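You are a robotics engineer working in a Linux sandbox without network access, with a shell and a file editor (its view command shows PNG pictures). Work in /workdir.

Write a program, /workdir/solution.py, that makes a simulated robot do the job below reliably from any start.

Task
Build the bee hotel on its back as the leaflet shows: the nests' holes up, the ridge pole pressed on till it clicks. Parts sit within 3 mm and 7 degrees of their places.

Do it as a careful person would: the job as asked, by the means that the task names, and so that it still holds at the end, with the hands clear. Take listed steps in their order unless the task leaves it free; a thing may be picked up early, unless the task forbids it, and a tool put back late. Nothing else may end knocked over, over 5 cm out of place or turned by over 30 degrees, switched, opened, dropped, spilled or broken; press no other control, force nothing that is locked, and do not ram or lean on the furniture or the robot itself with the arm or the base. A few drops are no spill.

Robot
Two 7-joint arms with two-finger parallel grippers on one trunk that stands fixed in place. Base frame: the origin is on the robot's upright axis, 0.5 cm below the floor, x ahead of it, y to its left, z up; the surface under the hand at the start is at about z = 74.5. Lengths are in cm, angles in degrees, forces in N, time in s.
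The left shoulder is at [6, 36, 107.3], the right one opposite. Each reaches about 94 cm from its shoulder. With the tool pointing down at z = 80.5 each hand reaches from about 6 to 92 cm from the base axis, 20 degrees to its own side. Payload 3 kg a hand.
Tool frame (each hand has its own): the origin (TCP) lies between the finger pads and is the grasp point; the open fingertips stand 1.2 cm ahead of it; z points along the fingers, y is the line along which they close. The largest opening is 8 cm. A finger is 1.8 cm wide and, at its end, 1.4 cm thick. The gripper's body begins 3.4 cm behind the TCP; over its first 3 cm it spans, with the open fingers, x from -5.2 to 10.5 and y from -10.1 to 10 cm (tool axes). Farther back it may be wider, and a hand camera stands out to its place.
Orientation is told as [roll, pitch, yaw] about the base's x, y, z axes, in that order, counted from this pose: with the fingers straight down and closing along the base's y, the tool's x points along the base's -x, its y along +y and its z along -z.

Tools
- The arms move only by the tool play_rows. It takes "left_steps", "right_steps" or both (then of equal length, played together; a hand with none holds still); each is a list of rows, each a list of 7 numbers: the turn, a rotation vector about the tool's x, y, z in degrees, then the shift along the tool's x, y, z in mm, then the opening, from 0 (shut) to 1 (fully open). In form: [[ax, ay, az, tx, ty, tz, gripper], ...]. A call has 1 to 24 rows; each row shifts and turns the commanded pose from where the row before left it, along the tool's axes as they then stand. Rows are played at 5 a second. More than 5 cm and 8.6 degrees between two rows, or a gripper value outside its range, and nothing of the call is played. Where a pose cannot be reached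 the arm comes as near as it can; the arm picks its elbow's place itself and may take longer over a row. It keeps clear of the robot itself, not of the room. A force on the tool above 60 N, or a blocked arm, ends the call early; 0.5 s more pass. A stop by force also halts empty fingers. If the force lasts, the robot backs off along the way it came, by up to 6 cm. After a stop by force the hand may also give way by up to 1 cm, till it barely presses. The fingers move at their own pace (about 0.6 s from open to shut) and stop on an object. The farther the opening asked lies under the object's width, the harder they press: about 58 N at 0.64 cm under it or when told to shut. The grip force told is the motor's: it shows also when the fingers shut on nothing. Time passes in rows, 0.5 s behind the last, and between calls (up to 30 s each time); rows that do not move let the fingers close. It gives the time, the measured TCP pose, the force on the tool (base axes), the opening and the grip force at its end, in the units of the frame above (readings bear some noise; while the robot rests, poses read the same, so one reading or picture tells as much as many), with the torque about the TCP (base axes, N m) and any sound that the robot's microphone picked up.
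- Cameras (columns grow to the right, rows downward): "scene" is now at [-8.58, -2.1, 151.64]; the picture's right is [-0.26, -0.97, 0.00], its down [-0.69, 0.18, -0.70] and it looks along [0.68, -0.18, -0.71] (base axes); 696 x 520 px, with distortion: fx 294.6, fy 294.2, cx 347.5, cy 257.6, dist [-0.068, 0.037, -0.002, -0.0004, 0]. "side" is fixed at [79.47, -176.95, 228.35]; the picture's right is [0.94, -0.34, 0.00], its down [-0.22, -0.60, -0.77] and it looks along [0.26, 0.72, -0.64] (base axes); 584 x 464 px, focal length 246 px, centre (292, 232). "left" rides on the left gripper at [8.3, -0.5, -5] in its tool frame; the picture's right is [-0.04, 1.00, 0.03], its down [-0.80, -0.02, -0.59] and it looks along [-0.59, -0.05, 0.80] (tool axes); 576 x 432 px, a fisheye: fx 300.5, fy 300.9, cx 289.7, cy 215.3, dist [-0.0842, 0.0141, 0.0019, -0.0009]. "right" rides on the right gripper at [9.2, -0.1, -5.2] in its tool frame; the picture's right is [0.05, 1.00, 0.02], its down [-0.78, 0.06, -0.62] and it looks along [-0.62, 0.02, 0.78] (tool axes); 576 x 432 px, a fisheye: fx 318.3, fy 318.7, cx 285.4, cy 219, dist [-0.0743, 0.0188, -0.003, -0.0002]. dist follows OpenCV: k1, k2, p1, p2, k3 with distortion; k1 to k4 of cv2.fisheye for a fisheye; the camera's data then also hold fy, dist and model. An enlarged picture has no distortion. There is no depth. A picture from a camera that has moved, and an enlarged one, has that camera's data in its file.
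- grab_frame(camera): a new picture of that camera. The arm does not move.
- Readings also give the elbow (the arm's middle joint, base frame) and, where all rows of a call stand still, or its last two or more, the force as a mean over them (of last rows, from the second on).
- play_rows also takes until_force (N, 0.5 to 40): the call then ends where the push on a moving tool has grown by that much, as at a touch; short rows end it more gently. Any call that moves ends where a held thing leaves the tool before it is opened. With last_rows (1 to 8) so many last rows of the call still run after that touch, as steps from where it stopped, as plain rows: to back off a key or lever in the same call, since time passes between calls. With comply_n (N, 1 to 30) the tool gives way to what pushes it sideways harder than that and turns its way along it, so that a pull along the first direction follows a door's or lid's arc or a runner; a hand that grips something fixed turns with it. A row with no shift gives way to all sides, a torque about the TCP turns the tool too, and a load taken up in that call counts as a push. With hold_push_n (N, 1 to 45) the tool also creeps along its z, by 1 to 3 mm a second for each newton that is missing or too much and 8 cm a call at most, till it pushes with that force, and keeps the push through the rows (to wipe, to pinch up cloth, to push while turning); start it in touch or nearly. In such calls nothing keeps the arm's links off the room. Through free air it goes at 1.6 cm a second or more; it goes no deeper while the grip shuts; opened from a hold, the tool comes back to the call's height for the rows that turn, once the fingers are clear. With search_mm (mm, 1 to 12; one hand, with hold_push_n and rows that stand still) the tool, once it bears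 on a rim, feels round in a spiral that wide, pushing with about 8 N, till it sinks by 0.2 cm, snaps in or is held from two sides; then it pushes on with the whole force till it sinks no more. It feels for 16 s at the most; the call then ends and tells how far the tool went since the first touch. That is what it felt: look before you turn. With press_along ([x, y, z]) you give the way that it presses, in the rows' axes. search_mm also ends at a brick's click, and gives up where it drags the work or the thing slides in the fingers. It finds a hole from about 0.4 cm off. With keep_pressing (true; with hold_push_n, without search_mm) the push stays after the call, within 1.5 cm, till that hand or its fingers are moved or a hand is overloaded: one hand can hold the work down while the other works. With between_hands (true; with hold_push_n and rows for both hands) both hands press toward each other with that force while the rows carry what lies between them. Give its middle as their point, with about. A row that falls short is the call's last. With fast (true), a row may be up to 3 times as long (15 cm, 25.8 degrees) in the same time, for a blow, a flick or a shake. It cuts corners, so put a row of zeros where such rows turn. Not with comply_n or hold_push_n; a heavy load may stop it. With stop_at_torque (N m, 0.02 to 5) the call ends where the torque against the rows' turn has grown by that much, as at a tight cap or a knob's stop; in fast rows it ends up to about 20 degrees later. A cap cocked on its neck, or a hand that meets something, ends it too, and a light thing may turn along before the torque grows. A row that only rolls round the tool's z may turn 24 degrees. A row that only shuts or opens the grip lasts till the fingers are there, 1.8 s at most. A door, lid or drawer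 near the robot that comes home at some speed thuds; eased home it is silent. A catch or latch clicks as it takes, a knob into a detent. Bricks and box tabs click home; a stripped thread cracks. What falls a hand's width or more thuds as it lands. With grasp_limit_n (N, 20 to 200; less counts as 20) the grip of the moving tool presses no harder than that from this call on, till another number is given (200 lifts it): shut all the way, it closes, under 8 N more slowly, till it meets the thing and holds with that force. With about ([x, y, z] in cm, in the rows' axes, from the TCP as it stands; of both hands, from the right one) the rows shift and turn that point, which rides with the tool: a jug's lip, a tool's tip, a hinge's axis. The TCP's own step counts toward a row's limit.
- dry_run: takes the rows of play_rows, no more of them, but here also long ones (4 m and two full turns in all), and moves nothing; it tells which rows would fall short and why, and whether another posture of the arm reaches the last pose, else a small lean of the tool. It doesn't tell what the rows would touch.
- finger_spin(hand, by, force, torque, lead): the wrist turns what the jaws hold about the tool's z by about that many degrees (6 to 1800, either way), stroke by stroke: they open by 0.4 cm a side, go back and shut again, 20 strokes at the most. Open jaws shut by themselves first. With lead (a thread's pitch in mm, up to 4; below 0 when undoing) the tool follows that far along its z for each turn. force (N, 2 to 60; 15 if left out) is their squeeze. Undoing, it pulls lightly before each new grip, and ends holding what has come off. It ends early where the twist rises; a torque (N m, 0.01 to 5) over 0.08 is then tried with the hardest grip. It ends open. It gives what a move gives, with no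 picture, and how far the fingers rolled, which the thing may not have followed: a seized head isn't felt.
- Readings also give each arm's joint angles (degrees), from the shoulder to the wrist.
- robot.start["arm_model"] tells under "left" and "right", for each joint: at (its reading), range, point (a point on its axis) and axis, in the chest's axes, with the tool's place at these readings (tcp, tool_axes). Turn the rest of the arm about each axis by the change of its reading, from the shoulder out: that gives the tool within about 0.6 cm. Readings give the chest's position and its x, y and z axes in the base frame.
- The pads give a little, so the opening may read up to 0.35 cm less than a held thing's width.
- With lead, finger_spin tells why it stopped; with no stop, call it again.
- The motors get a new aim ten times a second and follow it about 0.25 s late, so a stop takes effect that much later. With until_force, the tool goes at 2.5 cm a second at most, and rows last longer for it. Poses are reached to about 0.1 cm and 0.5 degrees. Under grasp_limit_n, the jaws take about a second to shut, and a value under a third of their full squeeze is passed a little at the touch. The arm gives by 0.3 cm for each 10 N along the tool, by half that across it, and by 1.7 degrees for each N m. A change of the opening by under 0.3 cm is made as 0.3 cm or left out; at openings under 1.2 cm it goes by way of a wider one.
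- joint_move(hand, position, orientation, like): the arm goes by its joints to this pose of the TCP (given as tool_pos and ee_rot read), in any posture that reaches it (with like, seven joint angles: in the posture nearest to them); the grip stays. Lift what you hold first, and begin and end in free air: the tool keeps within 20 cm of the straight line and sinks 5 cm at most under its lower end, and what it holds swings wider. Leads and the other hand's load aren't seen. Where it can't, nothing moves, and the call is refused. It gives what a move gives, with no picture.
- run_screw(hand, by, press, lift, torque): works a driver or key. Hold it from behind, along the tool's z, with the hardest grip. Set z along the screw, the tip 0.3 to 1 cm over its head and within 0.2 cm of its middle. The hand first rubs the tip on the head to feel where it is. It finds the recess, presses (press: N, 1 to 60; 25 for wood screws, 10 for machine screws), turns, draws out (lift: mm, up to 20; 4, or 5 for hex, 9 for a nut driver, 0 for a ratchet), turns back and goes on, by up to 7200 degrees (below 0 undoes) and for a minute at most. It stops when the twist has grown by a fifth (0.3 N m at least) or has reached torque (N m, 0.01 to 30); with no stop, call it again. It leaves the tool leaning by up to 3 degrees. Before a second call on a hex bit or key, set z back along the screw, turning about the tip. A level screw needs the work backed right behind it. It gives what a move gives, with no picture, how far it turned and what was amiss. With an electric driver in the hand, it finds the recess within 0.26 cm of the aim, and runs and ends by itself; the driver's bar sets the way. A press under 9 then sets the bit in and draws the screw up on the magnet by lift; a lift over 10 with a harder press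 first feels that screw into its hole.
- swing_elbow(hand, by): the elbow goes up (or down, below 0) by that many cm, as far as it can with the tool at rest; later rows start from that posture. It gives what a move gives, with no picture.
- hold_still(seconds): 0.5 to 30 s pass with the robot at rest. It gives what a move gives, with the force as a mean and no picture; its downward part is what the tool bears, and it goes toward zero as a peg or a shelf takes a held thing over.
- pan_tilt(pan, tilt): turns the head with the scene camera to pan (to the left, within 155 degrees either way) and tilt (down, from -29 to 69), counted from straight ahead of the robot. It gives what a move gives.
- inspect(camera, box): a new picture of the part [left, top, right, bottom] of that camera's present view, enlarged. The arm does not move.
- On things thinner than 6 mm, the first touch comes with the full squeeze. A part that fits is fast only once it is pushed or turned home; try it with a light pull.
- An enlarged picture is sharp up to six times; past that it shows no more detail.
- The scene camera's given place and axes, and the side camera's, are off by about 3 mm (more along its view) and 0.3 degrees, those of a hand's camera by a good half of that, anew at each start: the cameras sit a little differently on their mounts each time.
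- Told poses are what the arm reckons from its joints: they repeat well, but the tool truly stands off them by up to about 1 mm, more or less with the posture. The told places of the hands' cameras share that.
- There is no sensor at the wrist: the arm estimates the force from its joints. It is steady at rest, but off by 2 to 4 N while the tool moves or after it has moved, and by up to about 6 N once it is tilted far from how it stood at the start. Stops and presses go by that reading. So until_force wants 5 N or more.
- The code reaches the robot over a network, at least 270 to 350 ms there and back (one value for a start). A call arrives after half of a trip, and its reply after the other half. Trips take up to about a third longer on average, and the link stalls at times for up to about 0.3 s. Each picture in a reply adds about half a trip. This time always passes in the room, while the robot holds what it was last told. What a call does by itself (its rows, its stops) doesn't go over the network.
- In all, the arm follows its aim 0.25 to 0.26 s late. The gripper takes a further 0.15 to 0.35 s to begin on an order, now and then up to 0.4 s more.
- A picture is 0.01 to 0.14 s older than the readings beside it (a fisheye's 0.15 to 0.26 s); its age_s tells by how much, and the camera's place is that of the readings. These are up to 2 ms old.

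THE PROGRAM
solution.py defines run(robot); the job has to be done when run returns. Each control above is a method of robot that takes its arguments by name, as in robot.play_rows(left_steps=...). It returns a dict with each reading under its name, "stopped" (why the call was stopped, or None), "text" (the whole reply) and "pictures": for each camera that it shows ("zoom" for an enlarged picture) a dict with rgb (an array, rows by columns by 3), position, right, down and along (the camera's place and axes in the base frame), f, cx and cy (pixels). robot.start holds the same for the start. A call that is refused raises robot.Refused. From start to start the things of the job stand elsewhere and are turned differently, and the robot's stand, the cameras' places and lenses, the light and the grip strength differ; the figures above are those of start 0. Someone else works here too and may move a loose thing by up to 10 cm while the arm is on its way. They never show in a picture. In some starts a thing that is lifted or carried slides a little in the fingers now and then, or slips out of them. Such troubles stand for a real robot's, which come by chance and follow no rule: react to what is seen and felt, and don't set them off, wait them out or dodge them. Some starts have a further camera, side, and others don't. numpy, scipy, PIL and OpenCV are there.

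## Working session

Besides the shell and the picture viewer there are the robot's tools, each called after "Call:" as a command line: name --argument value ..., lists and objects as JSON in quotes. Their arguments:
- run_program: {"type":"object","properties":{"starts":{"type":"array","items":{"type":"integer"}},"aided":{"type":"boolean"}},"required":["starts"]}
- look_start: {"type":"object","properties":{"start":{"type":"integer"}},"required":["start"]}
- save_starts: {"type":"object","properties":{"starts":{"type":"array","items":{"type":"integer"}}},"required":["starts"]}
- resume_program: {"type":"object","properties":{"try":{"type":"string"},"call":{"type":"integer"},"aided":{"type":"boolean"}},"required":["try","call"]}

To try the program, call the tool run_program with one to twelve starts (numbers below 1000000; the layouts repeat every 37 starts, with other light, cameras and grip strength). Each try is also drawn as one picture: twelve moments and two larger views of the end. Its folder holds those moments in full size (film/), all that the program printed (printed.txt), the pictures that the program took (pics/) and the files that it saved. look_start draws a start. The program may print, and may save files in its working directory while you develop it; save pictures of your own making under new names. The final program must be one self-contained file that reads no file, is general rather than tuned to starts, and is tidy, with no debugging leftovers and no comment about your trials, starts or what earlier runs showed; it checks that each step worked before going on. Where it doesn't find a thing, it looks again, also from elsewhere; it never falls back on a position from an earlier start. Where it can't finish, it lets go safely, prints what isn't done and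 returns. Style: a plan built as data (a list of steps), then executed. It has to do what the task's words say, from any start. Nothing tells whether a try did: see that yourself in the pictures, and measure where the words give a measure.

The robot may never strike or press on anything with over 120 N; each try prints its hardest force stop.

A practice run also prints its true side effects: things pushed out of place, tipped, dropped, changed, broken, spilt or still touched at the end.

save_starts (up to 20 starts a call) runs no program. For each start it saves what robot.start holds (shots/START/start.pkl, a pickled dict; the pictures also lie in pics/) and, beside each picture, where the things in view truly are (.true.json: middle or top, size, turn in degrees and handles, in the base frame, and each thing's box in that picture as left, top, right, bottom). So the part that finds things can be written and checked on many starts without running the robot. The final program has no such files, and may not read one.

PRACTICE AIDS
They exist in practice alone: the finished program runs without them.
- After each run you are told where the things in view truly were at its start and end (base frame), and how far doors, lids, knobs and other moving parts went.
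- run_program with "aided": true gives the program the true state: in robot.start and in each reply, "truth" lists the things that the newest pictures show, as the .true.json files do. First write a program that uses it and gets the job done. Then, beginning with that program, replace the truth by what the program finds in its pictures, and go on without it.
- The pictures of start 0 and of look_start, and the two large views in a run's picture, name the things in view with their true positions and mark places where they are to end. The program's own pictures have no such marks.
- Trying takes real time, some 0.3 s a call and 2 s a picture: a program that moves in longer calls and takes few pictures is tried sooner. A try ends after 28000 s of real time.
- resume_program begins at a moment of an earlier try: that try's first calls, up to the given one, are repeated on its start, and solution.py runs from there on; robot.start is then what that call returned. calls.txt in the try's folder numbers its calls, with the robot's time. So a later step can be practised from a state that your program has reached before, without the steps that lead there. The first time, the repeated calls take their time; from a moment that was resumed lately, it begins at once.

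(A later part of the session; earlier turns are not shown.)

```bash
cd /workdir && wc -l src/*.py && cat src/a_geometry.py src/b_models.py
```

```text
   101 src/a_geometry.py
   366 src/b_models.py
   243 src/c_vision.py
   205 src/d_arm.py
   199 src/e_bench.py
    64 src/f_routes.py
   318 src/g_planner.py
   220 src/h_scout.py
   313 src/i_builder.py
  2029 total
"""Builds the bee hotel on its back, step by step as the leaflet shows.

Every part is found by fitting its model to the hand cameras' pictures.  Lengths are in cm,
angles in degrees, and a pose is a 4 x 4 matrix in the base frame unless it is named otherwise.
"""
import contextlib
import copy
import functools
import itertools
from collections import namedtuple

import cv2
import numpy as np
from scipy import fft, ndimage
from scipy.spatial import ConvexHull, cKDTree
from scipy.spatial.transform import Rotation

# ---------------------------------------------------------------------------- poses

X, Y, Z = np.eye(3)


def unit(v):
    v = np.asarray(v, float)
    return v / np.maximum(np.linalg.norm(v, axis=-1, keepdims=True), 1e-9)


def pose(position=(0, 0, 0), axes=np.eye(3)):
    matrix = np.eye(4)
    matrix[:3, :3], matrix[:3, 3] = axes, position
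    return matrix


def turn(rotvec):
    return pose(axes=cv2.Rodrigues(np.radians(rotvec))[0])


def flat_pose(x, y, z, yaw=0.0):
    return pose((x, y, z)) @ turn(Z * yaw)


def inverse(matrix):
    return pose(-matrix[:3, :3].T @ matrix[:3, 3], matrix[:3, :3].T)


def apply(matrix, points):
    return np.asarray(points, float) @ matrix[:3, :3].T + matrix[:3, 3]


def shifted(matrix, by):
    return pose(by) @ matrix


def scaled(matrix, factor):
    return pose(matrix[:3, 3] * factor, matrix[:3, :3])


def turn_between(a, b):
    """The rotation vector from pose a to pose b, in a's axes."""
    return Rotation.from_matrix(a[:3, :3].T @ b[:3, :3]).as_rotvec(degrees=True)


def angle_between(a, b):
    return np.degrees(np.arccos(np.clip((np.sum(a[:3, :3] * b[:3, :3]) - 1) / 2, -1, 1)))


def gap(a, b):
    return np.linalg.norm(a[:3, 3] - b[:3, 3])


def heading(v):
    return np.degrees(np.arctan2(v[1], v[0]))


def wrap(angle, period=360.0):
    return (angle + period / 2) % period - period / 2


def ring(radius, count, centre=(0, 0), start=0.0):
    angles = np.radians(start + 360 * np.arange(count) / count)
    return np.add(centre, radius * np.c_[np.cos(angles), np.sin(angles)])


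def stack(*layers):
    """The corners of a solid, from (outline, height) pairs."""
    return np.vstack([np.c_[outline, np.full(len(outline), z)] for outline, z in layers])


def box(x, y, z):
    return np.array(list(itertools.product(x, y, z)), float)


def rectangle(half_x, half_y, centre=(0, 0)):
    return np.add(centre, [(-half_x, -half_y), (half_x, -half_y), (half_x, half_y), (-half_x, half_y)])


def along(a, b, spacing):
    count = max(1, int(round(np.linalg.norm(b - a) / spacing)))
    return a + (b - a) * ((np.arange(count) + 0.5) / count)[:, None]


# ---------------------------------------------------------------------------- the kit's parts
# Sizes are for a kit of scale 1; the scale of the kit at hand is measured.  A part's origin is
# the middle of its underside.  The shell's is under the middle of its box, with y to the ridge.

FLOOR, RIM, PEG_TOP = 1.4, 5.8, 4.0
OUTER, INNER, GROOVE = 8.1, 6.9, 7.31
PITCH, SLOT = 4.8, 0.66
DIVIDER = (14.5, 0.6, 4.4)
NEST = (3.96, 3.96, 6.4)
NEST_TIPS = (0, 0, NEST[2] - 1.8)
GABLE = (14.4, 4.1, 4.4)
ROOF = (11.0, 1.4, 7.5)
POLE = (2.2, 2.2, 8.3)
GABLE_PEG, GABLE_BORE = (2.6, 9.42), -0.81
ROOF_MIDDLE, ROOF_BORE, ROOF_SLOPE = (5.845, 10.46), 3.2, 32.0
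RIDGE_PEG, POLE_BORE = 13.74, 0.42
PLATE_TIP, EAVE = 15.11, 10.9
RACK_FLOOR, RACK_TOP = 0.8, 2.4
LEAFLET = (14.5, 42.0, 27.0)


# A way to stand or lie on the table: the outline that then shows from above, its height, and where to grip.
Rest = namedtuple("Rest", "pose outline height period clamps")
# A place to grip a part: the point between the fingertips, the heading of the jaws' line, the width, and
# by how much more the jaws open.  One that costs ROUGH or more serves only to fetch the part to a better
# place; where the jaws stand askew (a rotation vector), the part swings round by that much as they shut.
# One that costs SHOVE is a place behind the part, from which the shut fingers can push it.
PICK_GAP, ROUGH, SHOVE = 1.4, 4.0, 20.0
Clamp = namedtuple("Clamp", "tips yaw width cost askew slack", defaults=[0.0, np.zeros(3), PICK_GAP])


def askew(clamps, axis, angles):
    return [clamp._replace(cost=max(clamp.cost, ROUGH) + angle / 30, askew=axis * angle * way, slack=PICK_GAP + max(angle / 18, angle / 7 - 4))
            for clamp in clamps for angle in angles for way in (-1, 1)]


def lying_clamps(length, width, height):
    tips, angles = max(0.15, height / 2 - 1.1), [angle for angle in (15, 30, 45, 57) if width + angle / 10 < 8]
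    clamps = [Clamp((x * length, 0, tips), 90, width) for x in (0, -0.25, 0.25)]
    clamps += [Clamp((x * length, 0, max(tips, height / 2 - 0.5)), 90, width, 2.0, slack=0.7) for x in (0, -0.25, 0.25)]
    clamps += [Clamp((0, 0, tips), 0, length, ROUGH + 1)] * bool(length < 7)
    clamps += askew([Clamp((x * length, 0, tips), 90, width) for x in (0, -0.33, 0.33)], Z, angles[:-1])
    clamps += askew([Clamp((x * length, 0, tips), 90, width, 2 * ROUGH) for x in np.linspace(-0.4, 0.4, 5)], Z, angles[1:])
    return clamps + [Clamp((end * (length / 2 + 3.2), y, 0.4), yaw, 0.0, SHOVE + abs(y) + abs(yaw) / 30)
                     for end in (-1, 1) for y, yaw in ((0, 0), (-0.4, 0), (0.4, 0), (0, -30), (0, 30))]


def border(polygon):
    """Points round a counter-clockwise polygon, each with the normal that points inward."""
    return np.array([(point, unit(b - a)[::-1] * (-1, 1))
                     for a, b in zip(polygon, np.roll(polygon, -1, axis=0)) for point in along(a, b, 0.25)])


class Shape:
    """A union of convex solids, with the edges a camera can see of it and points on its skin."""

    def __init__(self, size, colour, period, clamps=()):
        self.size, self.colour, self.period, self.clamps = np.array(size), colour, period, list(clamps)
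        self.solids, self.corners = [], np.zeros((0, 3))
        self.edges = np.zeros((0, 4, 3))    # point, direction, and each side's normal times its width
        self.outline = np.zeros((0, 2, 2))  # the top face's border: point, and normal into the face
        self.skin = np.zeros((0, 3))
        self.mouths = np.zeros((0, 3))      # of the holes that tell one end from the other
        self.lying, self.twists = [], (0,)

    @property
    def upright(self):
        return Rest(np.eye(4), self.outline, self.size[2], self.period, self.clamps)

    @property
    def rests(self):
        return [self.upright, *self.lying]

    def add_solid(self, corners, shown=lambda points, directions: True, spacing=0.5):
        planes = ConvexHull(corners).equations
        planes = planes[np.unique(planes.round(3) + 0.0, axis=0, return_index=True)[1]]
        on = np.abs(corners @ planes[:, :3].T + planes[:, 3]) < 2e-3
        edges = []
        for i, j in itertools.combinations(range(len(planes)), 2):
            ends = corners[on[:, i] & on[:, j]]
            if len(ends) == 2:
                way = unit(ends[1] - ends[0])
                sides = [planes[k, :3] * np.linalg.norm(np.cross(corners[on[:, k]] - ends[0], way), axis=1).max()
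                         for k in (i, j)]
                edges += [(point, way, *sides) for point in along(*ends, 0.35)]
        edges = np.array(edges)
        edges = edges[shown(edges[:, 0], edges[:, 1]) & (self.depth(edges[:, 0]) > 0.01)]
        apart = (self.edges[:, 0] @ planes[:, :3].T + planes[:, 3]).max(axis=1) > 0.01
        self.edges = np.vstack([self.edges[apart], edges])
        grid = box(*(np.linspace(a, b, int((b - a) / spacing) + 2) for a, b in zip(corners.min(0), corners.max(0))))
        depths = grid @ planes[:, :3].T + planes[:, 3]
        skin = (grid - depths.max(1)[:, None] * planes[depths.argmax(1), :3])[np.abs(depths.max(1)) < spacing / 2]
        skin = skin[(skin @ planes[:, :3].T + planes[:, 3]).max(axis=1) < 0.02]
        self.skin = np.vstack([self.skin, skin, corners])
        self.solids.append(planes)
        self.corners = np.vstack([self.corners, corners])

    def add_border(self, polygon, hole=False, drawn=True, sunk=0.0):
        """A border of the top face, counter-clockwise; drawn if it is not an edge of a solid already."""
        self.outline = np.vstack([self.outline, border(polygon) * [[1], [-1 if hole else 1]]])
        for point, (x, y) in border(polygon) if drawn else ():
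            self.add_mark((*point, self.size[2] - sunk), (y, -x, 0), Z * min(1.0, np.ptp(polygon, axis=0).max()))

    def set_lying(self, tipped, twists=(0,), rounded=False):
        """How the part lies: turned by tipped, with its length along x, and by any of the twists about its own axis."""
        corners = apply(tipped, self.corners)
        low, high = corners.min(axis=0), corners.max(axis=0)
        shift = -np.r_[(low + high)[:2] / 2, low[2]]
        flat = (corners + shift)[:, :2].round(2)
        self.twists, clamps = twists, lying_clamps(*(high - low))
        self.lying = [Rest(pose(shift) @ tipped @ turn(Z * twist), border(flat[ConvexHull(flat).vertices]),
                           (high - low)[2] / (2 if rounded else 1), 180, clamps) for twist in twists]

    def add_hole(self, centre, radius, sunk=0.0):
        self.add_border(ring(radius / np.cos(np.pi / 8), 8, centre), hole=True, sunk=sunk)
        self.mouths = np.vstack([self.mouths, (*centre, self.size[2])])

    def add_mark(self, point, direction, facing):
        """An edge that shows when the surface that bears it faces the camera; facing is as long as the feature is wide."""
        self.edges = np.vstack([self.edges, [(point, direction, facing, np.zeros(3))]])

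    def joined(self, other, seat, drawn):
        """This shape with another one fixed to it, whose edges are drawn too or only hide."""
        whole = copy.copy(self)
        whole.solids = self.solids + [planes @ inverse(seat) for planes in other.solids]
        whole.corners = np.vstack([self.corners, apply(seat, other.corners)])
        if drawn:
            whole.edges = np.vstack([self.edges, other.edges @ seat[:3, :3].T + np.outer((1, 0, 0, 0), seat[:3, 3])])
        return whole

    def depth(self, points):
        """Roughly how far the points lie outside the shape."""
        depths = [(points @ planes[:, :3].T + planes[:, 3]).max(axis=1) for planes in self.solids]
        return np.min(depths, axis=0) if depths else np.ones(len(points))


def upright_only(points, directions):
    return np.abs(directions[:, 2]) > 0.99


def make_shell():
    shape = Shape((2 * OUTER, 2 * OUTER, RIM), "wood", 90)
    eave = PLATE_TIP - EAVE * np.tan(np.radians(ROOF_SLOPE))
    plate = [(0, PLATE_TIP), (EAVE, eave), (-EAVE, eave), (EAVE - 0.75, eave - 1.3), (0.75 - EAVE, eave - 1.3)]
    shape.add_solid(stack((plate, 0), (plate, FLOOR)), lambda p, d: p[:, 2] > 0.1)
    shape.add_solid(box((-OUTER, OUTER), (-OUTER, OUTER), (0, FLOOR)), lambda p, d: p[:, 2] > 0.1)
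    for quarter in range(4):
        side = turn(Z * 90 * quarter)
        shape.add_solid(apply(side, box((-OUTER, OUTER), (GROOVE, OUTER), (FLOOR, RIM))))
        for span in between_slots(GROOVE):
            shape.add_solid(apply(side, box(span, (INNER, GROOVE), (FLOOR, RIM))),
                            lambda p, d: np.abs(p[:, :2]).max(axis=1) < INNER + 0.01)
        shape.clamps += [Clamp(apply(side, ((INNER + OUTER) / 2, y, RIM - 2)), 90 * quarter, OUTER - INNER, bool(y))
                         for y in (0, -PITCH, PITCH)]
    bores = [apply(roof_seat(side), [(x, 0, 0)])[0, :2] for side in (-1, 1) for x in (-ROOF_BORE, ROOF_BORE)]
    for peg in [(0, RIDGE_PEG), GABLE_PEG, (-GABLE_PEG[0], GABLE_PEG[1]), *bores]:
        shape.add_solid(stack((ring(0.31, 8, peg), FLOOR), (ring(0.31, 8, peg), PEG_TOP - 0.15)), upright_only)
    shape.add_border(rectangle(OUTER, OUTER), drawn=False)
    shape.add_border(rectangle(INNER, INNER), hole=True, drawn=False)
    return shape


def between_slots(end):
    near, far = (PITCH - SLOT) / 2, (PITCH + SLOT) / 2
    return (-end, -far), (-near, near), (far, end)


def board_clamps(size, aside, bites):
    return [Clamp((x, 0, size[2] - bite), 90, size[1], 2 * bool(x) + bites[0] - bite) for x in (0, -aside, aside) for bite in bites]


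def make_divider(colour, slots_up):
    shape = Shape(DIVIDER, colour, 180, board_clamps(DIVIDER, PITCH, (1.5, 1.0)))
    end, half, height = DIVIDER[0] / 2, DIVIDER[1] / 2, DIVIDER[2]
    pieces = [((-end, end), [(0.1, 0.1, 0), (0, 0, 0.35), (0, 0, height / 2)])]
    pieces += [(span, [(0, 0, height / 2), (0, 0, height - 0.4), (0.15, 0.1, height)]) for span in between_slots(end)]
    for (a, b), layers in pieces:
        shape.add_solid(stack(*((rectangle((b - a) / 2 - less_x, half - less_y, ((a + b) / 2, 0)), z if slots_up else height - z)
                                for less_x, less_y, z in layers)))
    shape.add_border(rectangle(end - 0.1, half), drawn=False)
    shape.mouths = box((-PITCH / 2, PITCH / 2), [0], [height - 0.6 if slots_up else 0.6])
    shape.set_lying(turn(X * 90))
    return shape


def make_block():
    shape = Shape(NEST, "red", 180, [Clamp(NEST_TIPS, yaw, 4.0) for yaw in (0, 90)])
    shape.clamps += askew(shape.clamps, Z, [20])
    body, face = rectangle(2.01, 2.01), rectangle(1.91, 1.91)
    shape.add_solid(stack((face, 0), (body, 0.11), (body, NEST[2] - 0.11), (face, NEST[2])))
    shape.add_border(rectangle(1.97, 1.97), drawn=False)
    for x in (-0.9, 0.9):
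        shape.add_border(rectangle(0.245, 1.3, (x, 0)), hole=True)
    shape.mouths = box((-0.9, 0.9), (-0.3, 0.3), [NEST[2]])
    shape.set_lying(turn(Y * 90), (0, 90))
    return shape


def make_canes():
    shape = Shape(NEST, "straw", 60, [Clamp(NEST_TIPS, yaw, 3.9) for yaw in range(15, 180, 30)])
    body = ring(NEST[0] / 2, 12)
    shape.add_solid(stack((body, 0), (body, NEST[2])), upright_only)
    for centre in [(0, 0), *ring(0.795, 6), *ring(1.56, 12)]:
        shape.add_hole(centre, 0.22)
    strings = [NEST[2] * share + side for share in (0.25, 0.75) for side in (-0.155, 0.155)]
    for x, y in body:
        way = unit((-y, x, 0))
        shape.add_mark((x, y, 0), way, unit((x, y, -0.4)))
        shape.add_mark((x, y, NEST[2]), way, unit((x, y, -6)))
        for z, aside in itertools.product(strings, (-0.1, 0.1)):
            shape.add_mark((x, y, z) + aside * way, way, 0.2 * unit((x, y, 0)))
    shape.set_lying(turn(Y * 90) @ turn(Z * 15), (0, 30), rounded=True)
    return shape


def make_log():
    shape = Shape(NEST, "wood", 60, [Clamp(NEST_TIPS, yaw, 3.9) for yaw in range(15, 180, 30)])
    body, face = ring(1.96, 24), ring(1.81, 24)
    shape.add_solid(stack((face, 0), (body, 0.13), (body, NEST[2] - 0.13), (face, NEST[2])),
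                    lambda p, d: p[:, 2] < NEST[2] - 0.5)
    shape.add_border(face)
    for x, y in body:
        shape.add_mark((x, y, NEST[2] - 0.13), unit((-y, x, 0)), unit((x, y, -6)))
    shape.add_hole((0, 0), 0.34)
    for centre in ring(1.1, 6):
        shape.add_hole(centre, 0.26)
    shape.set_lying(turn(Y * 90), (0, 15, -15, 30), rounded=True)
    return shape


def make_gable():
    """Only the gable's middle has parallel faces; its slopes tend to squeeze it out of the jaws."""
    shape = Shape(GABLE, "yellow", 360, [Clamp((0, 0, GABLE[2] - 1.25), 90, GABLE[1])])
    deep = [Clamp((0, 0, GABLE[2] - 2.0), 90, GABLE[1], ROUGH)]
    slopes = [Clamp((side * x, y, GABLE[2] - 2.2), 90 - side * 15, width, ROUGH + 3)
              for side in (-1, 1) for x, y, width in ((3.0, -0.75, 3.2), (5.7, -1.45, 1.7))]
    shape.clamps += slopes + askew(deep + slopes, X, (14, 25)) + askew(deep, Z, (12, 24)) + askew(slopes, Z, (15, 30))
    end, half = GABLE[0] / 2, GABLE[1] / 2
    face = np.array([(-end, -half), (end, -half), (end, 0.38 - half), (0.78, half), (-0.78, half), (-end, 0.38 - half)])
    shape.add_solid(stack((face, 0), (face, GABLE[2])))
    shape.add_border(face, drawn=False)
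    for x, y, radius in ((-GABLE_PEG[0], GABLE_BORE, 0.32), (GABLE_PEG[0], GABLE_BORE, 0.42), (0, -0.81, 0.35),
                         (0, 0.8, 0.35), (-1.3, 0, 0.25), (1.3, 0, 0.25), (-4.21, -1.21, 0.25), (4.21, -1.21, 0.25)):
        shape.add_hole((x, y), radius)
    shape.set_lying(turn(X * 90))
    return shape


def make_roof():
    shape = Shape(ROOF, "blue", 180, board_clamps(ROOF, ROOF_BORE, (1.6, 1.0)))
    face = rectangle(ROOF[0] / 2, ROOF[1] / 2)
    shape.add_solid(stack((face, 0), (face, ROOF[2])))
    shape.add_border(face, drawn=False)
    for x in (-ROOF_BORE, ROOF_BORE):
        shape.add_hole((x, 0), 0.35, sunk=0.12)
    shape.set_lying(turn(X * 90))
    return shape


def make_pole():
    shape = Shape(POLE, "red", 15, [Clamp((0, 0, POLE[2] - 1.7), yaw, POLE[0]) for yaw in range(0, 180, 30)])
    body = ring(POLE[0] / 2 + 0.01, 20)
    shape.add_solid(stack((body, 0), (body, POLE[2] - 0.24), (ring(POLE[0] / 2 - 0.24, 20), POLE[2])),
                    lambda p, d: np.abs(p[:, 2] - POLE[2] + 0.24) > 0.01)
    shape.add_border(body, drawn=False)
    for x, y in ring(POLE_BORE, 12):
        shape.add_mark((x, y, 0), unit((-y, x, 0)), -Z)
    shape.mouths = stack((ring(0.12, 6), 0))
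    shape.set_lying(turn(Y * 90), rounded=True)
    return shape


def make_cheeks(size):
    """The piece of a rack that holds a board of this size, in the board's frame."""
    shape = Shape((0.82 * size[0], size[1] + 4.4, RACK_TOP), "wood", 180)
    for side in (-1, 1):
        across = side * (size[1] / 2 + np.array([0.1, 2.2]))
        shape.add_solid(box(shape.size[0] * np.array([-0.5, 0.5]), across, (-RACK_FLOOR, RACK_TOP - RACK_FLOOR)))
    return shape


def make_leaflet():
    """The leaflet stands like a tent, with its origin at the foot of its face."""
    shape = Shape(LEAFLET, "white", 360)
    depth, width, height = LEAFLET
    corners = [(x, y, z) for x, z in ((0, 0), (depth, height), (1.5 * depth, 0)) for y in (-width / 2, width / 2)]
    shape.add_solid(np.array(corners), lambda p, d: p[:, 0] < depth + 0.01, spacing=1.2)
    return shape


def roof_seat(side):
    return flat_pose(side * ROOF_MIDDLE[0], ROOF_MIDDLE[1], FLOOR, -side * ROOF_SLOPE)


def make_shapes():
    return {"shell": make_shell(), "white divider": make_divider("white", True),
            "green divider": make_divider("green", False), "nest block": make_block(),
            "cane bundle": make_canes(), "drilled log": make_log(), "gable block": make_gable(),
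            "roof board": make_roof(), "ridge pole": make_pole(), "leaflet": make_leaflet()}


class Thing:
    """A shape somewhere in the room."""

    def __init__(self, kind, shape, at, scale):
        self.kind, self.shape, self.at, self.scale = kind, shape, at, scale
        self.seat = None    # where it sits in the shell's frame, once it is built in
        self.rack = None    # the piece of a rack that it was found in
        self.known_way_up = at[2, 2] > 0.7

    def copy(self, at):
        return Thing(self.kind, self.shape, at, self.scale)

    def place(self, points):
        return apply(self.at, np.asarray(points) * self.scale)

    @property
    def size(self):
        return self.shape.size * self.scale

    @property
    def middle(self):
        return self.place(Z * self.shape.size[2] / 2)

    @property
    def skin(self):
        return self.place(self.shape.skin)

    @property
    def resting(self):
        """Which of its ways to rest the thing is nearest to."""
        return int(np.argmax([rest.pose[2, :3] @ self.at[2, :3] for rest in self.shape.rests]))

    @property
    def rest(self):
        return self.shape.rests[self.resting]

    @property
    def stands(self):
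        return self.resting == 0

    def depth(self, points):
        return self.shape.depth(apply(inverse(self.at), points) / self.scale)

    def hides(self, eye, points):
        """Which of the points this thing hides from the eye."""
        back = inverse(self.at)
        eye = apply(back, eye) / self.scale
        rays = apply(back, points) / self.scale - eye
        low, high = self.shape.corners.min(axis=0), self.shape.corners.max(axis=0)
        near = np.flatnonzero(pierced(np.c_[np.vstack([np.eye(3), -np.eye(3)]), np.r_[-high, low]], eye, rays))
        hidden = np.zeros(len(points), bool)
        if len(near):
            hidden[near] = np.any([pierced(planes, eye, rays[near]) for planes in self.shape.solids], axis=0)
        return hidden


def pierced(planes, eye, rays):
    """Which of the stretches from the eye to eye + ray pass through a convex solid."""
    rates = rays @ planes[:, :3].T + 1e-12
    crossings = -(planes[:, :3] @ eye + planes[:, 3] + 0.01) / rates
    enter = np.where(rates < 0, crossings, 0).max(axis=1, initial=0)
    leave = np.where(rates > 0, crossings, 1).min(axis=1, initial=1)
    return enter < leave
```

```bash
cd /workdir && cat src/c_vision.py src/d_arm.py
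```

```text
# ---------------------------------------------------------------------------- pictures

COLOURS = {
    "red": lambda r, g, b: (r > 1.75 * g) & (r > 1.5 * b),
    "green": lambda r, g, b: (g > 1.2 * r) & (g > 1.03 * b),
    "blue": lambda r, g, b: (b > 1.4 * r) & (b > 1.12 * g),
    "yellow": lambda r, g, b: (g > 1.9 * b) & (g > 0.55 * r) & (g < 1.2 * r),
    "straw": lambda r, g, b: (g > 1.2 * b) & (g > 0.6 * r) & (g < 1.25 * r),
    "wood": lambda r, g, b: (r > 1.08 * b) & (r > 0.95 * g) & (r < 2.3 * g),
    "white": lambda r, g, b: (np.minimum(np.minimum(r, g), b) > np.maximum(0.7 * np.maximum(np.maximum(r, g), b), 70)),
}

# The mix of red, green and blue in which a colour stands out as light.
LIGHTS = {"red": (1.5, -1, 0), "green": (-0.5, 1.5, 0), "blue": (0, 0, 1), "white": (0, 0, 1),
          **dict.fromkeys(("yellow", "straw", "wood"), (0.6, 0.4, 0))}

# How far a first guess may be off: along x, y, z (cm) and about them (degrees).
STANDING = (0.25, 0.25, 0.08, 0.1, 0.1, 3.0)
LOOSELY = (0.2, 0.2, 0.2, 1.5, 1.5, 2.0)
LENS_PLAY = (0.18, 0.18, 0.35, 0.2, 0.2, 0.2)


def sample(image, pixels):
    """The image's values at pixels of any leading shape, interpolated."""
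    flat = pixels.reshape(-1, 2).astype(np.float32)
    padded = np.pad(flat, ((0, -len(flat) % 1024 or 1024), (0, 0))).reshape(-1, 1024, 2)
    values = cv2.remap(image, padded, None, cv2.INTER_LINEAR, borderMode=cv2.BORDER_REPLICATE)
    return values.reshape(-1, *image.shape[2:])[:len(flat)].reshape(*pixels.shape[:-1], *image.shape[2:])


def slopes(image):
    return [cv2.Sobel(image, cv2.CV_32F, *order, scale=1 / 8) for order in ((1, 0), (0, 1))]


# Points on edges, where they show, their normals there, and how many pixels a cm along x, y or z pulls them that way.
Edges = namedtuple("Edges", "points pixels normals pulls weights")


class View:
    """A picture from a hand's camera."""

    def __init__(self, picture, arm, tool, opening):
        self.picture, self.arm, self.tool, self.opening = picture, arm, tool, opening
        axes = Rotation.from_matrix(np.column_stack([picture[key] for key in ("right", "down", "along")]))
        self.mount = inverse(tool) @ pose(picture["position"], axes.as_matrix())
        self.image = cv2.GaussianBlur(np.asarray(picture["rgb"], np.float32), (0, 0), 0.8)
        self.slopes = slopes(np.log(self.image + 25))
        self.grain = 3 * float(np.percentile(np.linalg.norm(self.slopes[0][::3, ::3], axis=2), 40)) + 0.008

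    def moved_to(self, tool):
        """The same camera at another tool pose, to tell where things would show."""
        other = copy.copy(self)
        other.tool = tool
        return other

    @property
    def camera(self):
        return self.tool @ self.mount @ self.arm.lens_fix

    @property
    def eye(self):
        return self.camera[:3, 3]

    def project(self, points):
        data = self.picture
        local = apply(inverse(self.camera), points)
        if data.get("model") == "fisheye":
            across = np.maximum(np.hypot(local[..., 0], local[..., 1]), 1e-9)
            angle = np.minimum(np.arctan2(across, local[..., 2]), 1.45)
            factor = angle * np.polyval([*data["dist"][::-1], 1], angle ** 2) / across
        else:
            factor = 1 / np.maximum(local[..., 2], 0.1)
        return local[..., :2] * factor[..., None] * (data["f"], data.get("fy", data["f"])) + (data["cx"], data["cy"])

    def frames(self, pixels, margin=4):
        rows, columns = self.image.shape[:2]
        inside = np.all((pixels > margin) & (pixels < (columns - 1 - margin, rows - 1 - margin)), axis=-1)
        if self.picture.get("model") == "fisheye":
            inside &= np.linalg.norm(pixels - (self.picture["cx"], self.picture["cy"]), axis=-1) < 0.97 * self.picture["f"]
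        return inside

    def sees(self, points, things):
        seen, eye = self.frames(self.project(points)), self.eye
        for thing in [Hand(self.tool, self.opening), *things]:
            seen[seen] = ~thing.hides(eye, points[seen])
        return seen

    def edges(self, thing, others):
        """The edges of a thing that should show here."""
        points, directions, side_a, side_b = thing.shape.edges.transpose(1, 0, 2)
        rays = apply(inverse(thing.at), self.eye) / thing.scale - points
        per_cm = self.picture["f"] / np.sum(rays ** 2, axis=1)
        wide_a, wide_b = (np.sum(side * rays, axis=1) * per_cm for side in (side_a, side_b))
        mark = ~side_b.any(axis=1)
        crease = (np.minimum(wide_a, wide_b) > 4) & (np.sum(unit(side_a) * unit(side_b), axis=1) < 0.8)
        shows = np.where(mark, wide_a > 3, crease | (wide_a * wide_b < 0))
        shows &= np.abs(np.sum(unit(rays) * directions, axis=1)) < 0.97
        shows[shows] = self.sees(thing.place(points[shows]), [thing, *others])
        points, directions = thing.place(points[shows]), directions[shows] @ thing.at[:3, :3].T
        pixels = self.project(points)
        rates = (self.project(points[:, None] + 0.01 * np.eye(3)) - pixels[:, None]) / 0.01
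        normals = unit(np.einsum("ij,ijk->ik", directions, rates))[:, ::-1] * (1, -1)
        return Edges(points, pixels, normals, np.einsum("ijk,ik->ij", rates, normals), np.where(crease[shows], 0.4, 1.0))

    def crossings(self, pixels, normals, width):
        """The edges that the picture has across each normal, by half pixels: offsets and clearness (0 to 1)."""
        steps = np.arange(-2 * width - 1, 2 * width + 2) / 2
        dx, dy = (sample(slope, pixels[:, None] + steps[:, None] * normals[:, None]) for slope in self.slopes)
        nx, ny = normals.T[:, :, None, None].astype(np.float32)
        across, sideways = (np.sum(slope ** 2, axis=2) for slope in (nx * dx + ny * dy, nx * dy - ny * dx))
        before, here, after = across[:, :-2], across[:, 1:-1], across[:, 2:]
        peak = (here >= before) & (here > after)
        offsets = steps[1:-1] + peak * (before - after) / np.minimum(before - 2 * here + after, -1e-12) / 4
        outshone = ndimage.maximum_filter1d(here, 13, axis=1) - here
        return offsets, peak * here / (here + 6 * sideways[:, 1:-1] + 0.5 * outshone + self.grain ** 2)

    def plan_view(self, height, corner, cells, cell):
        """The picture laid flat on a level plane, and which of its cells are in sight."""
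        x, y = np.meshgrid(*(corner[k] + cell * np.arange(cells[k]) for k in (0, 1)))
        points = np.dstack([x, y, np.full(x.shape, height)])
        pixels = self.project(points)
        blur = 0.4 * cell * self.picture["f"] / (self.eye[2] - height)
        return sample(cv2.GaussianBlur(self.image, (0, 0), blur), pixels), self.frames(pixels)


def nudge(step, frame):
    """The motion that shifts by step[:3] and turns by step[3:6] in a frame."""
    return frame @ pose(step[:3]) @ turn(step[3:6]) @ inverse(frame)


def levers(edges, frame):
    """How the edges' offsets in the picture change with a nudge in this frame."""
    return np.c_[edges.pulls @ frame[:3, :3], np.radians(np.cross(edges.points - frame[:3, 3], edges.pulls) @ frame[:3, :3])]


def coarse_step(rows, clear, weights, sigma):
    """The step that lays the most edges on the picture's, by a random search that narrows down."""
    dice, width = np.random.default_rng(0), clear.shape[1] // 4
    steps = np.vstack([np.zeros_like(sigma), dice.normal(size=(2500, len(sigma))) * sigma * 1.2])
    for blur in np.geomspace(max(1.0, width / 9), 1.0, 5):
        kernel = np.exp(-0.5 * (np.arange(-int(5 * blur), int(5 * blur) + 1) / (2 * blur)) ** 2)
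        heights = ndimage.grey_dilation(clear, structure=kernel[None] - 1)
        columns = np.clip(np.rint(2 * (steps @ rows.T + width)).astype(int), 0, 4 * width)
        scores = heights[np.arange(len(rows)), columns] @ weights / weights.sum() - 0.002 * np.sum((steps / sigma) ** 2, axis=1)
        best = steps[np.argsort(-scores)[:30]]
        steps = np.vstack([best, np.repeat(best, 25, axis=0) + dice.normal(size=(750, len(sigma))) * sigma * 2 * blur / width])
    return best[0]


def fine_step(rows, offsets, clear, sigma, total):
    """The step that lays each edge on the nearest one in the picture, by weighted least squares."""
    spreads = np.hypot(0.5, 0.015 * np.linalg.norm(rows[:, :3], axis=1))[:, None]
    step = np.zeros_like(sigma)
    for tolerance in (4, 3, 2, 1.5, 1.5):
        weights = clear / (3 * spreads) ** 2 / (1 + ((offsets - (rows @ step)[:, None]) / (tolerance * spreads)) ** 2) ** 2
        nearest = np.arange(len(rows)), weights.argmax(axis=1)
        step = np.linalg.solve(rows.T * weights[nearest] @ rows + np.diag(sigma ** -2),
                               rows.T @ (weights * offsets)[nearest] - total / sigma ** 2)
    return step


def fit(thing, views, others=(), play=STANDING, frame=None, scale_play=0.0, lens=False, searches=1):
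    """Moves a thing till its edges lie on those in the pictures; with lens, the camera on its bracket too."""
    frame = pose(thing.middle) if frame is None else frame
    sigma = np.maximum(np.r_[play, scale_play, np.multiply(LENS_PLAY, lens)], 1e-6)
    arm = views[0].arm
    total = lens * np.r_[np.zeros(7), arm.lens_fix[:3, 3], turn_between(np.eye(4), arm.lens_fix)]
    for coarse in [True] * searches + [False] * 2:
        traced = []
        for view in views:
            edges = view.edges(thing, others)
            if len(edges.points) >= 12:
                rows = np.c_[levers(edges, frame), np.sum(edges.pulls * (edges.points - thing.at[:3, 3]), axis=1), -levers(edges, view.camera)]
                traced.append((view, edges, rows))
        if not traced:
            return
        rows = np.vstack([rows for _, _, rows in traced])
        width = int(np.clip(3 * np.percentile(np.linalg.norm(rows * sigma, axis=1), 97), 5, 90)) if coarse else 5
        offsets, clear = map(np.vstack, zip(*[view.crossings(edges.pixels, edges.normals, width) for view, edges, _ in traced]))
        weights, some = np.concatenate([edges.weights for _, edges, _ in traced]), slice(None, None, 1 + len(rows) // 260)
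        if coarse:
            step = coarse_step(rows[some], clear[some], weights[some], sigma)
        else:
            step = fine_step(rows, offsets, clear * weights[:, None], sigma, total)
        total += step
        thing.at = nudge(step, frame) @ thing.at
        thing.scale *= 1 + step[6]
        if lens:
            arm.lens_fix = arm.lens_fix @ nudge(step[7:], np.eye(4))


Match = namedtuple("Match", "edges colour share")


def match(thing, view, others=()):
    """The parts of a thing's edges and of its colour that a picture bears out, and the part in sight."""
    edges = view.edges(thing, others)
    skin = thing.skin[::max(1, len(thing.shape.skin) // 700)]
    skin = skin[~thing.hides(view.eye, skin)]
    seen = view.sees(skin, others)
    if len(edges.points) < 12 or not seen.any():
        return Match(0.0, 0.0, 0.0)
    offsets, clear = view.crossings(edges.pixels, edges.normals, 4)
    slack = np.hypot(0.9, 0.04 * np.linalg.norm(edges.pulls, axis=1))
    found = np.any((np.abs(offsets) < slack[:, None]) & (clear > 0.4), axis=1)
    inward = np.clip((thing.middle - skin) @ thing.at[:3, :3], -0.25, 0.25) @ thing.at[:3, :3].T
    tinted = COLOURS[thing.shape.colour](*(sample(view.image, view.project((skin + inward)[seen])) + 2).T)
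    return Match(np.average(found, weights=edges.weights), tinted.mean(), seen.mean())


def spot(shape, rest, view, foot, scales, area, count):
    """Where a part that rests this way may be, by its outline: (score, pose, scale), best first."""
    points, normals = (rest.outline @ (1, 1j)).T
    radius = np.abs(points).max()
    cell = 0.12 if radius < 3 else 0.2 if radius < 8 else 0.3
    cells = [fft.next_fast_len(int(length / cell)) for length in area[1] - area[0]]
    image, seen = view.plan_view(foot + rest.height * np.mean(scales), area[0], cells, cell)
    dx, dy = slopes(np.log(np.maximum(image @ np.float32(LIGHTS[shape.colour]), 0) + 12))
    tint = cv2.dilate(COLOURS[shape.colour](*(image + 2).transpose(2, 0, 1)).astype(np.uint8), np.ones((5, 5)))
    # Bark may be lighter or darker than the table, and squaring a slope drops its sign.
    power, faint = (2, 0.012) if shape.colour == "wood" and rest.pose[2, 2] < 0.5 else (1, 0.05)
    spectrum = fft.fft2((((dx + 1j * dy) / (np.hypot(dx, dy) + faint)) ** power * seen * tint).astype(np.complex64))
    best, choice = np.zeros(image.shape[:2], np.float32), np.zeros(image.shape[:2], int)
    trials = list(itertools.product(scales, np.arange(0, rest.period, np.degrees(1.6 * cell / radius))))
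    for index, (scale, yaw) in enumerate(trials):
        spin = np.exp(1j * np.radians(yaw))
        at = np.round(points * spin * scale / cell)
        template = np.zeros(spectrum.shape, np.complex64)
        np.add.at(template, (at.imag.astype(int), at.real.astype(int)), (normals * spin) ** power / len(points))
        score = fft.ifft2(spectrum * fft.fft2(template).conj()).real
        choice[score > best] = index
        best = np.maximum(best, score)
    spots = []
    while len(spots) < count and best.max() > 0.3:
        row, column = np.unravel_index(best.argmax(), best.shape)
        scale, yaw = trials[choice[row, column]]
        at = flat_pose(*(area[0] + cell * np.array([column, row])), foot, yaw) @ scaled(rest.pose, scale)
        spots.append((best[row, column], at, scale))
        taken = points * np.exp(1j * np.radians(yaw)) / cell + complex(column, row)
        cv2.fillConvexPoly(best, cv2.convexHull(np.c_[taken.real, taken.imag].astype(np.int32)), 0)
    return spots


# ---------------------------------------------------------------------------- the arms

POINTING_DOWN = np.diag([-1.0, 1.0, -1.0, 1.0])
FINGERTIP = 1.2
FULL_OPENING = 8.0
FLANGE, WRIST_OFFSET, WRIST_RADIUS = 20.7, 8.8, 6.5
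FULL_STRETCH, EASY_STRETCH, LEAST_STRETCH = 71.6, 68.5, 27.0
ROLL_RANGE = 150
ELBOW_UP = [-38, -37, 0, 144, 0, 72, -38]    # joint angles with plenty of room on all sides


class Setback(Exception):
    """Something did not go as planned, and may go better from a fresh look."""

    def __init__(self, words, thing=None):
        super().__init__(words)
        self.thing = thing


class Lost(Setback):
    """A thing is not where it was last known to be."""


@functools.lru_cache(maxsize=64)
def hand_boxes(opening):
    """The fingers, the hand's body and the wrist as (low corner, high corner) in the tool frame."""
    half = opening / 2
    finger = [((-0.9, half, -0.55), (0.9, half + 1.4, FINGERTIP)),
              ((-1.0, half + 0.3, -1.3), (1.0, half + 1.95, -0.55)),
              ((-1.1, half + 0.8, -3.4), (1.1, half + 2.65, -1.3))]
    other = [((low[0], -high[1], low[2]), (high[0], -low[1], high[2])) for low, high in finger]
    body = [((-2.3, -10.2, -10.5), (2.3, 10.2, -3.4)), ((-5.3, -2.0, -7.5), (-2.3, 2.0, -3.6)),
            ((2.3, -2.6, -10.0), (11.2, 2.6, -3.0)), ((-5.5, -5.5, -26.0), (5.5, 5.5, -10.0))]
    return np.array(finger + other + body)


class Hand:
    """The hand as something that hides things from a camera."""

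    def __init__(self, tool, opening):
        self.tool, self.opening = tool, opening

    def hides(self, eye, points):
        eye = apply(inverse(self.tool), eye)
        rays = apply(inverse(self.tool), points) - eye
        sides = np.vstack([np.eye(3), -np.eye(3)])
        return np.any([pierced(np.c_[sides, np.r_[-high, low] - np.tile((0.05, 0.02, 0), 2)], eye, rays)
                       for low, high in hand_boxes(self.opening)[:7]], axis=0)


def lean_of(tool):
    """The rotation vector that tips a tool from straight down to where it points."""
    return unit(np.cross(-Z, tool[:3, 2])) * np.degrees(np.arccos(np.clip(-tool[2, 2], -1, 1)))


def tool_pose(position, yaw=0.0, lean=(0, 0, 0)):
    return pose(position) @ turn(lean) @ turn(Z * yaw) @ POINTING_DOWN


class Arm:
    def __init__(self, robot, side):
        self.robot, self.side, self.sign = robot, side, 1 if side == "left" else -1
        self.reply = robot.start
        self.shoulder = np.add(robot.start["chest position"], (6, 36 * self.sign, 0))
        self.asked = FULL_OPENING
        self.lens_fix = np.eye(4)
        self.load, self.grip = None, None    # the thing held, and how
        self.gauged, self.heard_click = False, False
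        self.mishaps = []                    # poses that did not work out
        self.sight = self.look()

    def read(self, name):
        return np.array(self.reply[f"{self.side}_{name}"], float)

    @property
    def opening(self):
        return float(self.read("opening"))

    @property
    def tool(self):
        axes = Rotation.from_euler("xyz", self.read("ee_rot"), degrees=True).as_matrix()
        return pose(self.read("tool_pos"), axes) @ POINTING_DOWN

    def wound_up(self, by=60):
        """Whether the elbow has wandered so far round that the joints may run out of room."""
        angles = self.read("joint angles")
        return max(abs(angles[0]) - 40, abs(angles[2])) > by

    def outward(self, point):
        return unit((point - self.shoulder) * (1, 1, 0))

    def wrist(self, tool):
        way, out = tool[:3, 2], self.outward(tool[:3, 3])
        return tool[:3, 3] - FLANGE * way - WRIST_OFFSET * unit(out - out @ way * way)

    def stretch(self, tool):
        return np.linalg.norm(self.wrist(tool) - self.shoulder)

    def roll(self, tool):
        """The hand's turn about its own axis, from the middle of its range."""
        yaw = heading(-(turn(-lean_of(tool)) @ tool)[:3, 0])
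        return wrap(yaw - heading(self.outward(tool[:3, 3])) + 45 * self.sign)

    def reaches(self, tool, stretch=FULL_STRETCH):
        return LEAST_STRETCH < self.stretch(tool) < stretch and abs(self.roll(tool)) < ROLL_RANGE

    def bad_luck(self, tool):
        return sum(3.0 for other in self.mishaps if gap(tool, other) < 10 and angle_between(tool, other) < 10)

    def between(self, start, end, stride=4.0, swing=7.5):
        """Poses that lead from one pose to another, the way round that the wrist can turn."""
        first, last = (np.r_[tool[:3, 3], self.roll(tool) + heading(self.outward(tool[:3, 3])) - 45 * self.sign,
                             lean_of(tool)] for tool in (start, end))
        change = last - first
        count = int(max(np.linalg.norm(change[:3]) / stride, (abs(change[3]) + np.linalg.norm(change[4:])) / swing)) + 1
        return [tool_pose(v[:3], v[3], v[4:]) for v in np.linspace(first, last, count + 1)[1:]]

    def rows(self, waypoints, **pace):
        poses = [self.tool]
        for waypoint in waypoints:
            poses += self.between(poses[-1], waypoint, **pace)
        return [[*turn_between(a, b).tolist(), *(10 * (inverse(a) @ b)[:3, 3]).tolist(), self.asked / FULL_OPENING]
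                for a, b in zip(poses, poses[1:])]

    def play(self, rows, **options):
        """Plays the rows and lets the arm come to rest; tells whether all of them ran."""
        rows = rows + [[0.0] * 6 + [self.asked / FULL_OPENING]] * 2
        for first in range(0, len(rows), 24):
            self.reply = self.robot.play_rows(**{f"{self.side}_steps": rows[first:first + 24]}, **options)
            self.heard_click |= any(sound in str(self.reply.get("heard")) for sound in ("click", "snap"))
            if self.load:
                self.follow_load()
            if self.reply["stopped"]:
                return False
        return True

    def follow_load(self):
        load = self.load
        load.at = self.tool @ self.grip.hold
        if "left the tool" in str(self.reply["stopped"]) or self.opening < 0.3 * self.grip.clamp.width:
            self.load = None
            raise Lost(f"the {load.kind} slipped out of the fingers", load)

    def move(self, *waypoints, stride=4.0):
        """Moves through free air."""
        for way in (waypoints, waypoints[-1:]):
            if not self.play(self.rows(way, stride=stride)):
                raise Setback(f"the {self.side} arm was stopped: {self.reply['stopped']}")
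            if gap(self.tool, way[-1]) < 0.6 and angle_between(self.tool, way[-1]) < 3:
                return
            if gap(self.tool, way[-1]) > 5:
                break
        raise Setback(f"the {self.side} arm fell short")

    def unwind(self, goal):
        """Goes by the joints to a pose that points down, with the elbow up."""
        self.reply = self.robot.joint_move(hand=self.side, position=goal[:3, 3].tolist(),
                                           orientation=[0, 0, float(heading(-goal[:3, 0]))], like=ELBOW_UP)
        self.play([])

    def settle(self, goal, within=0.07):
        """Moves a short way, and makes up for the play in the joints."""
        for _ in range(3):
            if gap(self.tool, goal) > within or angle_between(self.tool, goal) > 6 * within:
                self.move(goal, stride=1.0)

    def feel(self, *waypoints, force=8.0, stride=0.5):
        """Moves till the tool meets something; tells whether it got there untouched."""
        return self.play(self.rows(waypoints, stride=stride), until_force=force)

    def rise(self, by):
        self.move(shifted(self.tool, Z * by), stride=1.0)

    def push_down(self, force, aside=(0, 0, 0), **options):
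        row = [0.0] * 3 + (2.0 * np.dot(aside, self.tool[:3, :3])).tolist() + [self.asked / FULL_OPENING]
        self.play([row] * 5, hold_push_n=force, press_along=(-self.tool[2, :3]).tolist(), **options)

    def can_go(self, *waypoints):
        """Whether the robot itself finds these poses within reach."""
        rows = self.rows(waypoints, stride=25, swing=45)
        return len(rows) > 24 or "fall short" not in self.robot.dry_run(**{f"{self.side}_steps": rows})["text"]

    def open_to(self, opening):
        self.asked = float(np.clip(opening, 0, FULL_OPENING))
        self.play([])

    def look(self, points=None):
        """A picture from where the hand is: the whole view, or an enlargement round these points."""
        if points is None:
            picture = self.robot.grab_frame(camera=self.side)["pictures"][self.side]
        else:
            pixels = self.sight.moved_to(self.tool).project(points)
            size = np.array(self.sight.image.shape[1::-1])
            half = np.clip(np.ptp(pixels, axis=0).max() / 2 + 8, 50, 180)
            middle = np.clip((pixels.min(axis=0) + pixels.max(axis=0)) / 2, half, size - 1 - half)
            window = np.r_[middle - half, middle + half].round().astype(int).tolist()
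            picture = self.robot.inspect(camera=self.side, box=window)["pictures"]["zoom"]
        return View(picture, self, self.tool, self.opening)

    def aimed_at(self, point, distance, yaw, slant):
        """The tool pose from which the point shows clear of the fingers, seen so far off the vertical."""
        tool = tool_pose(point, yaw, (24 - slant) * turn(Z * yaw)[:3, 1])
        return tool @ pose(-self.sight.mount[:3, 3] - distance * turn(Y * -24)[:3, 2])
```

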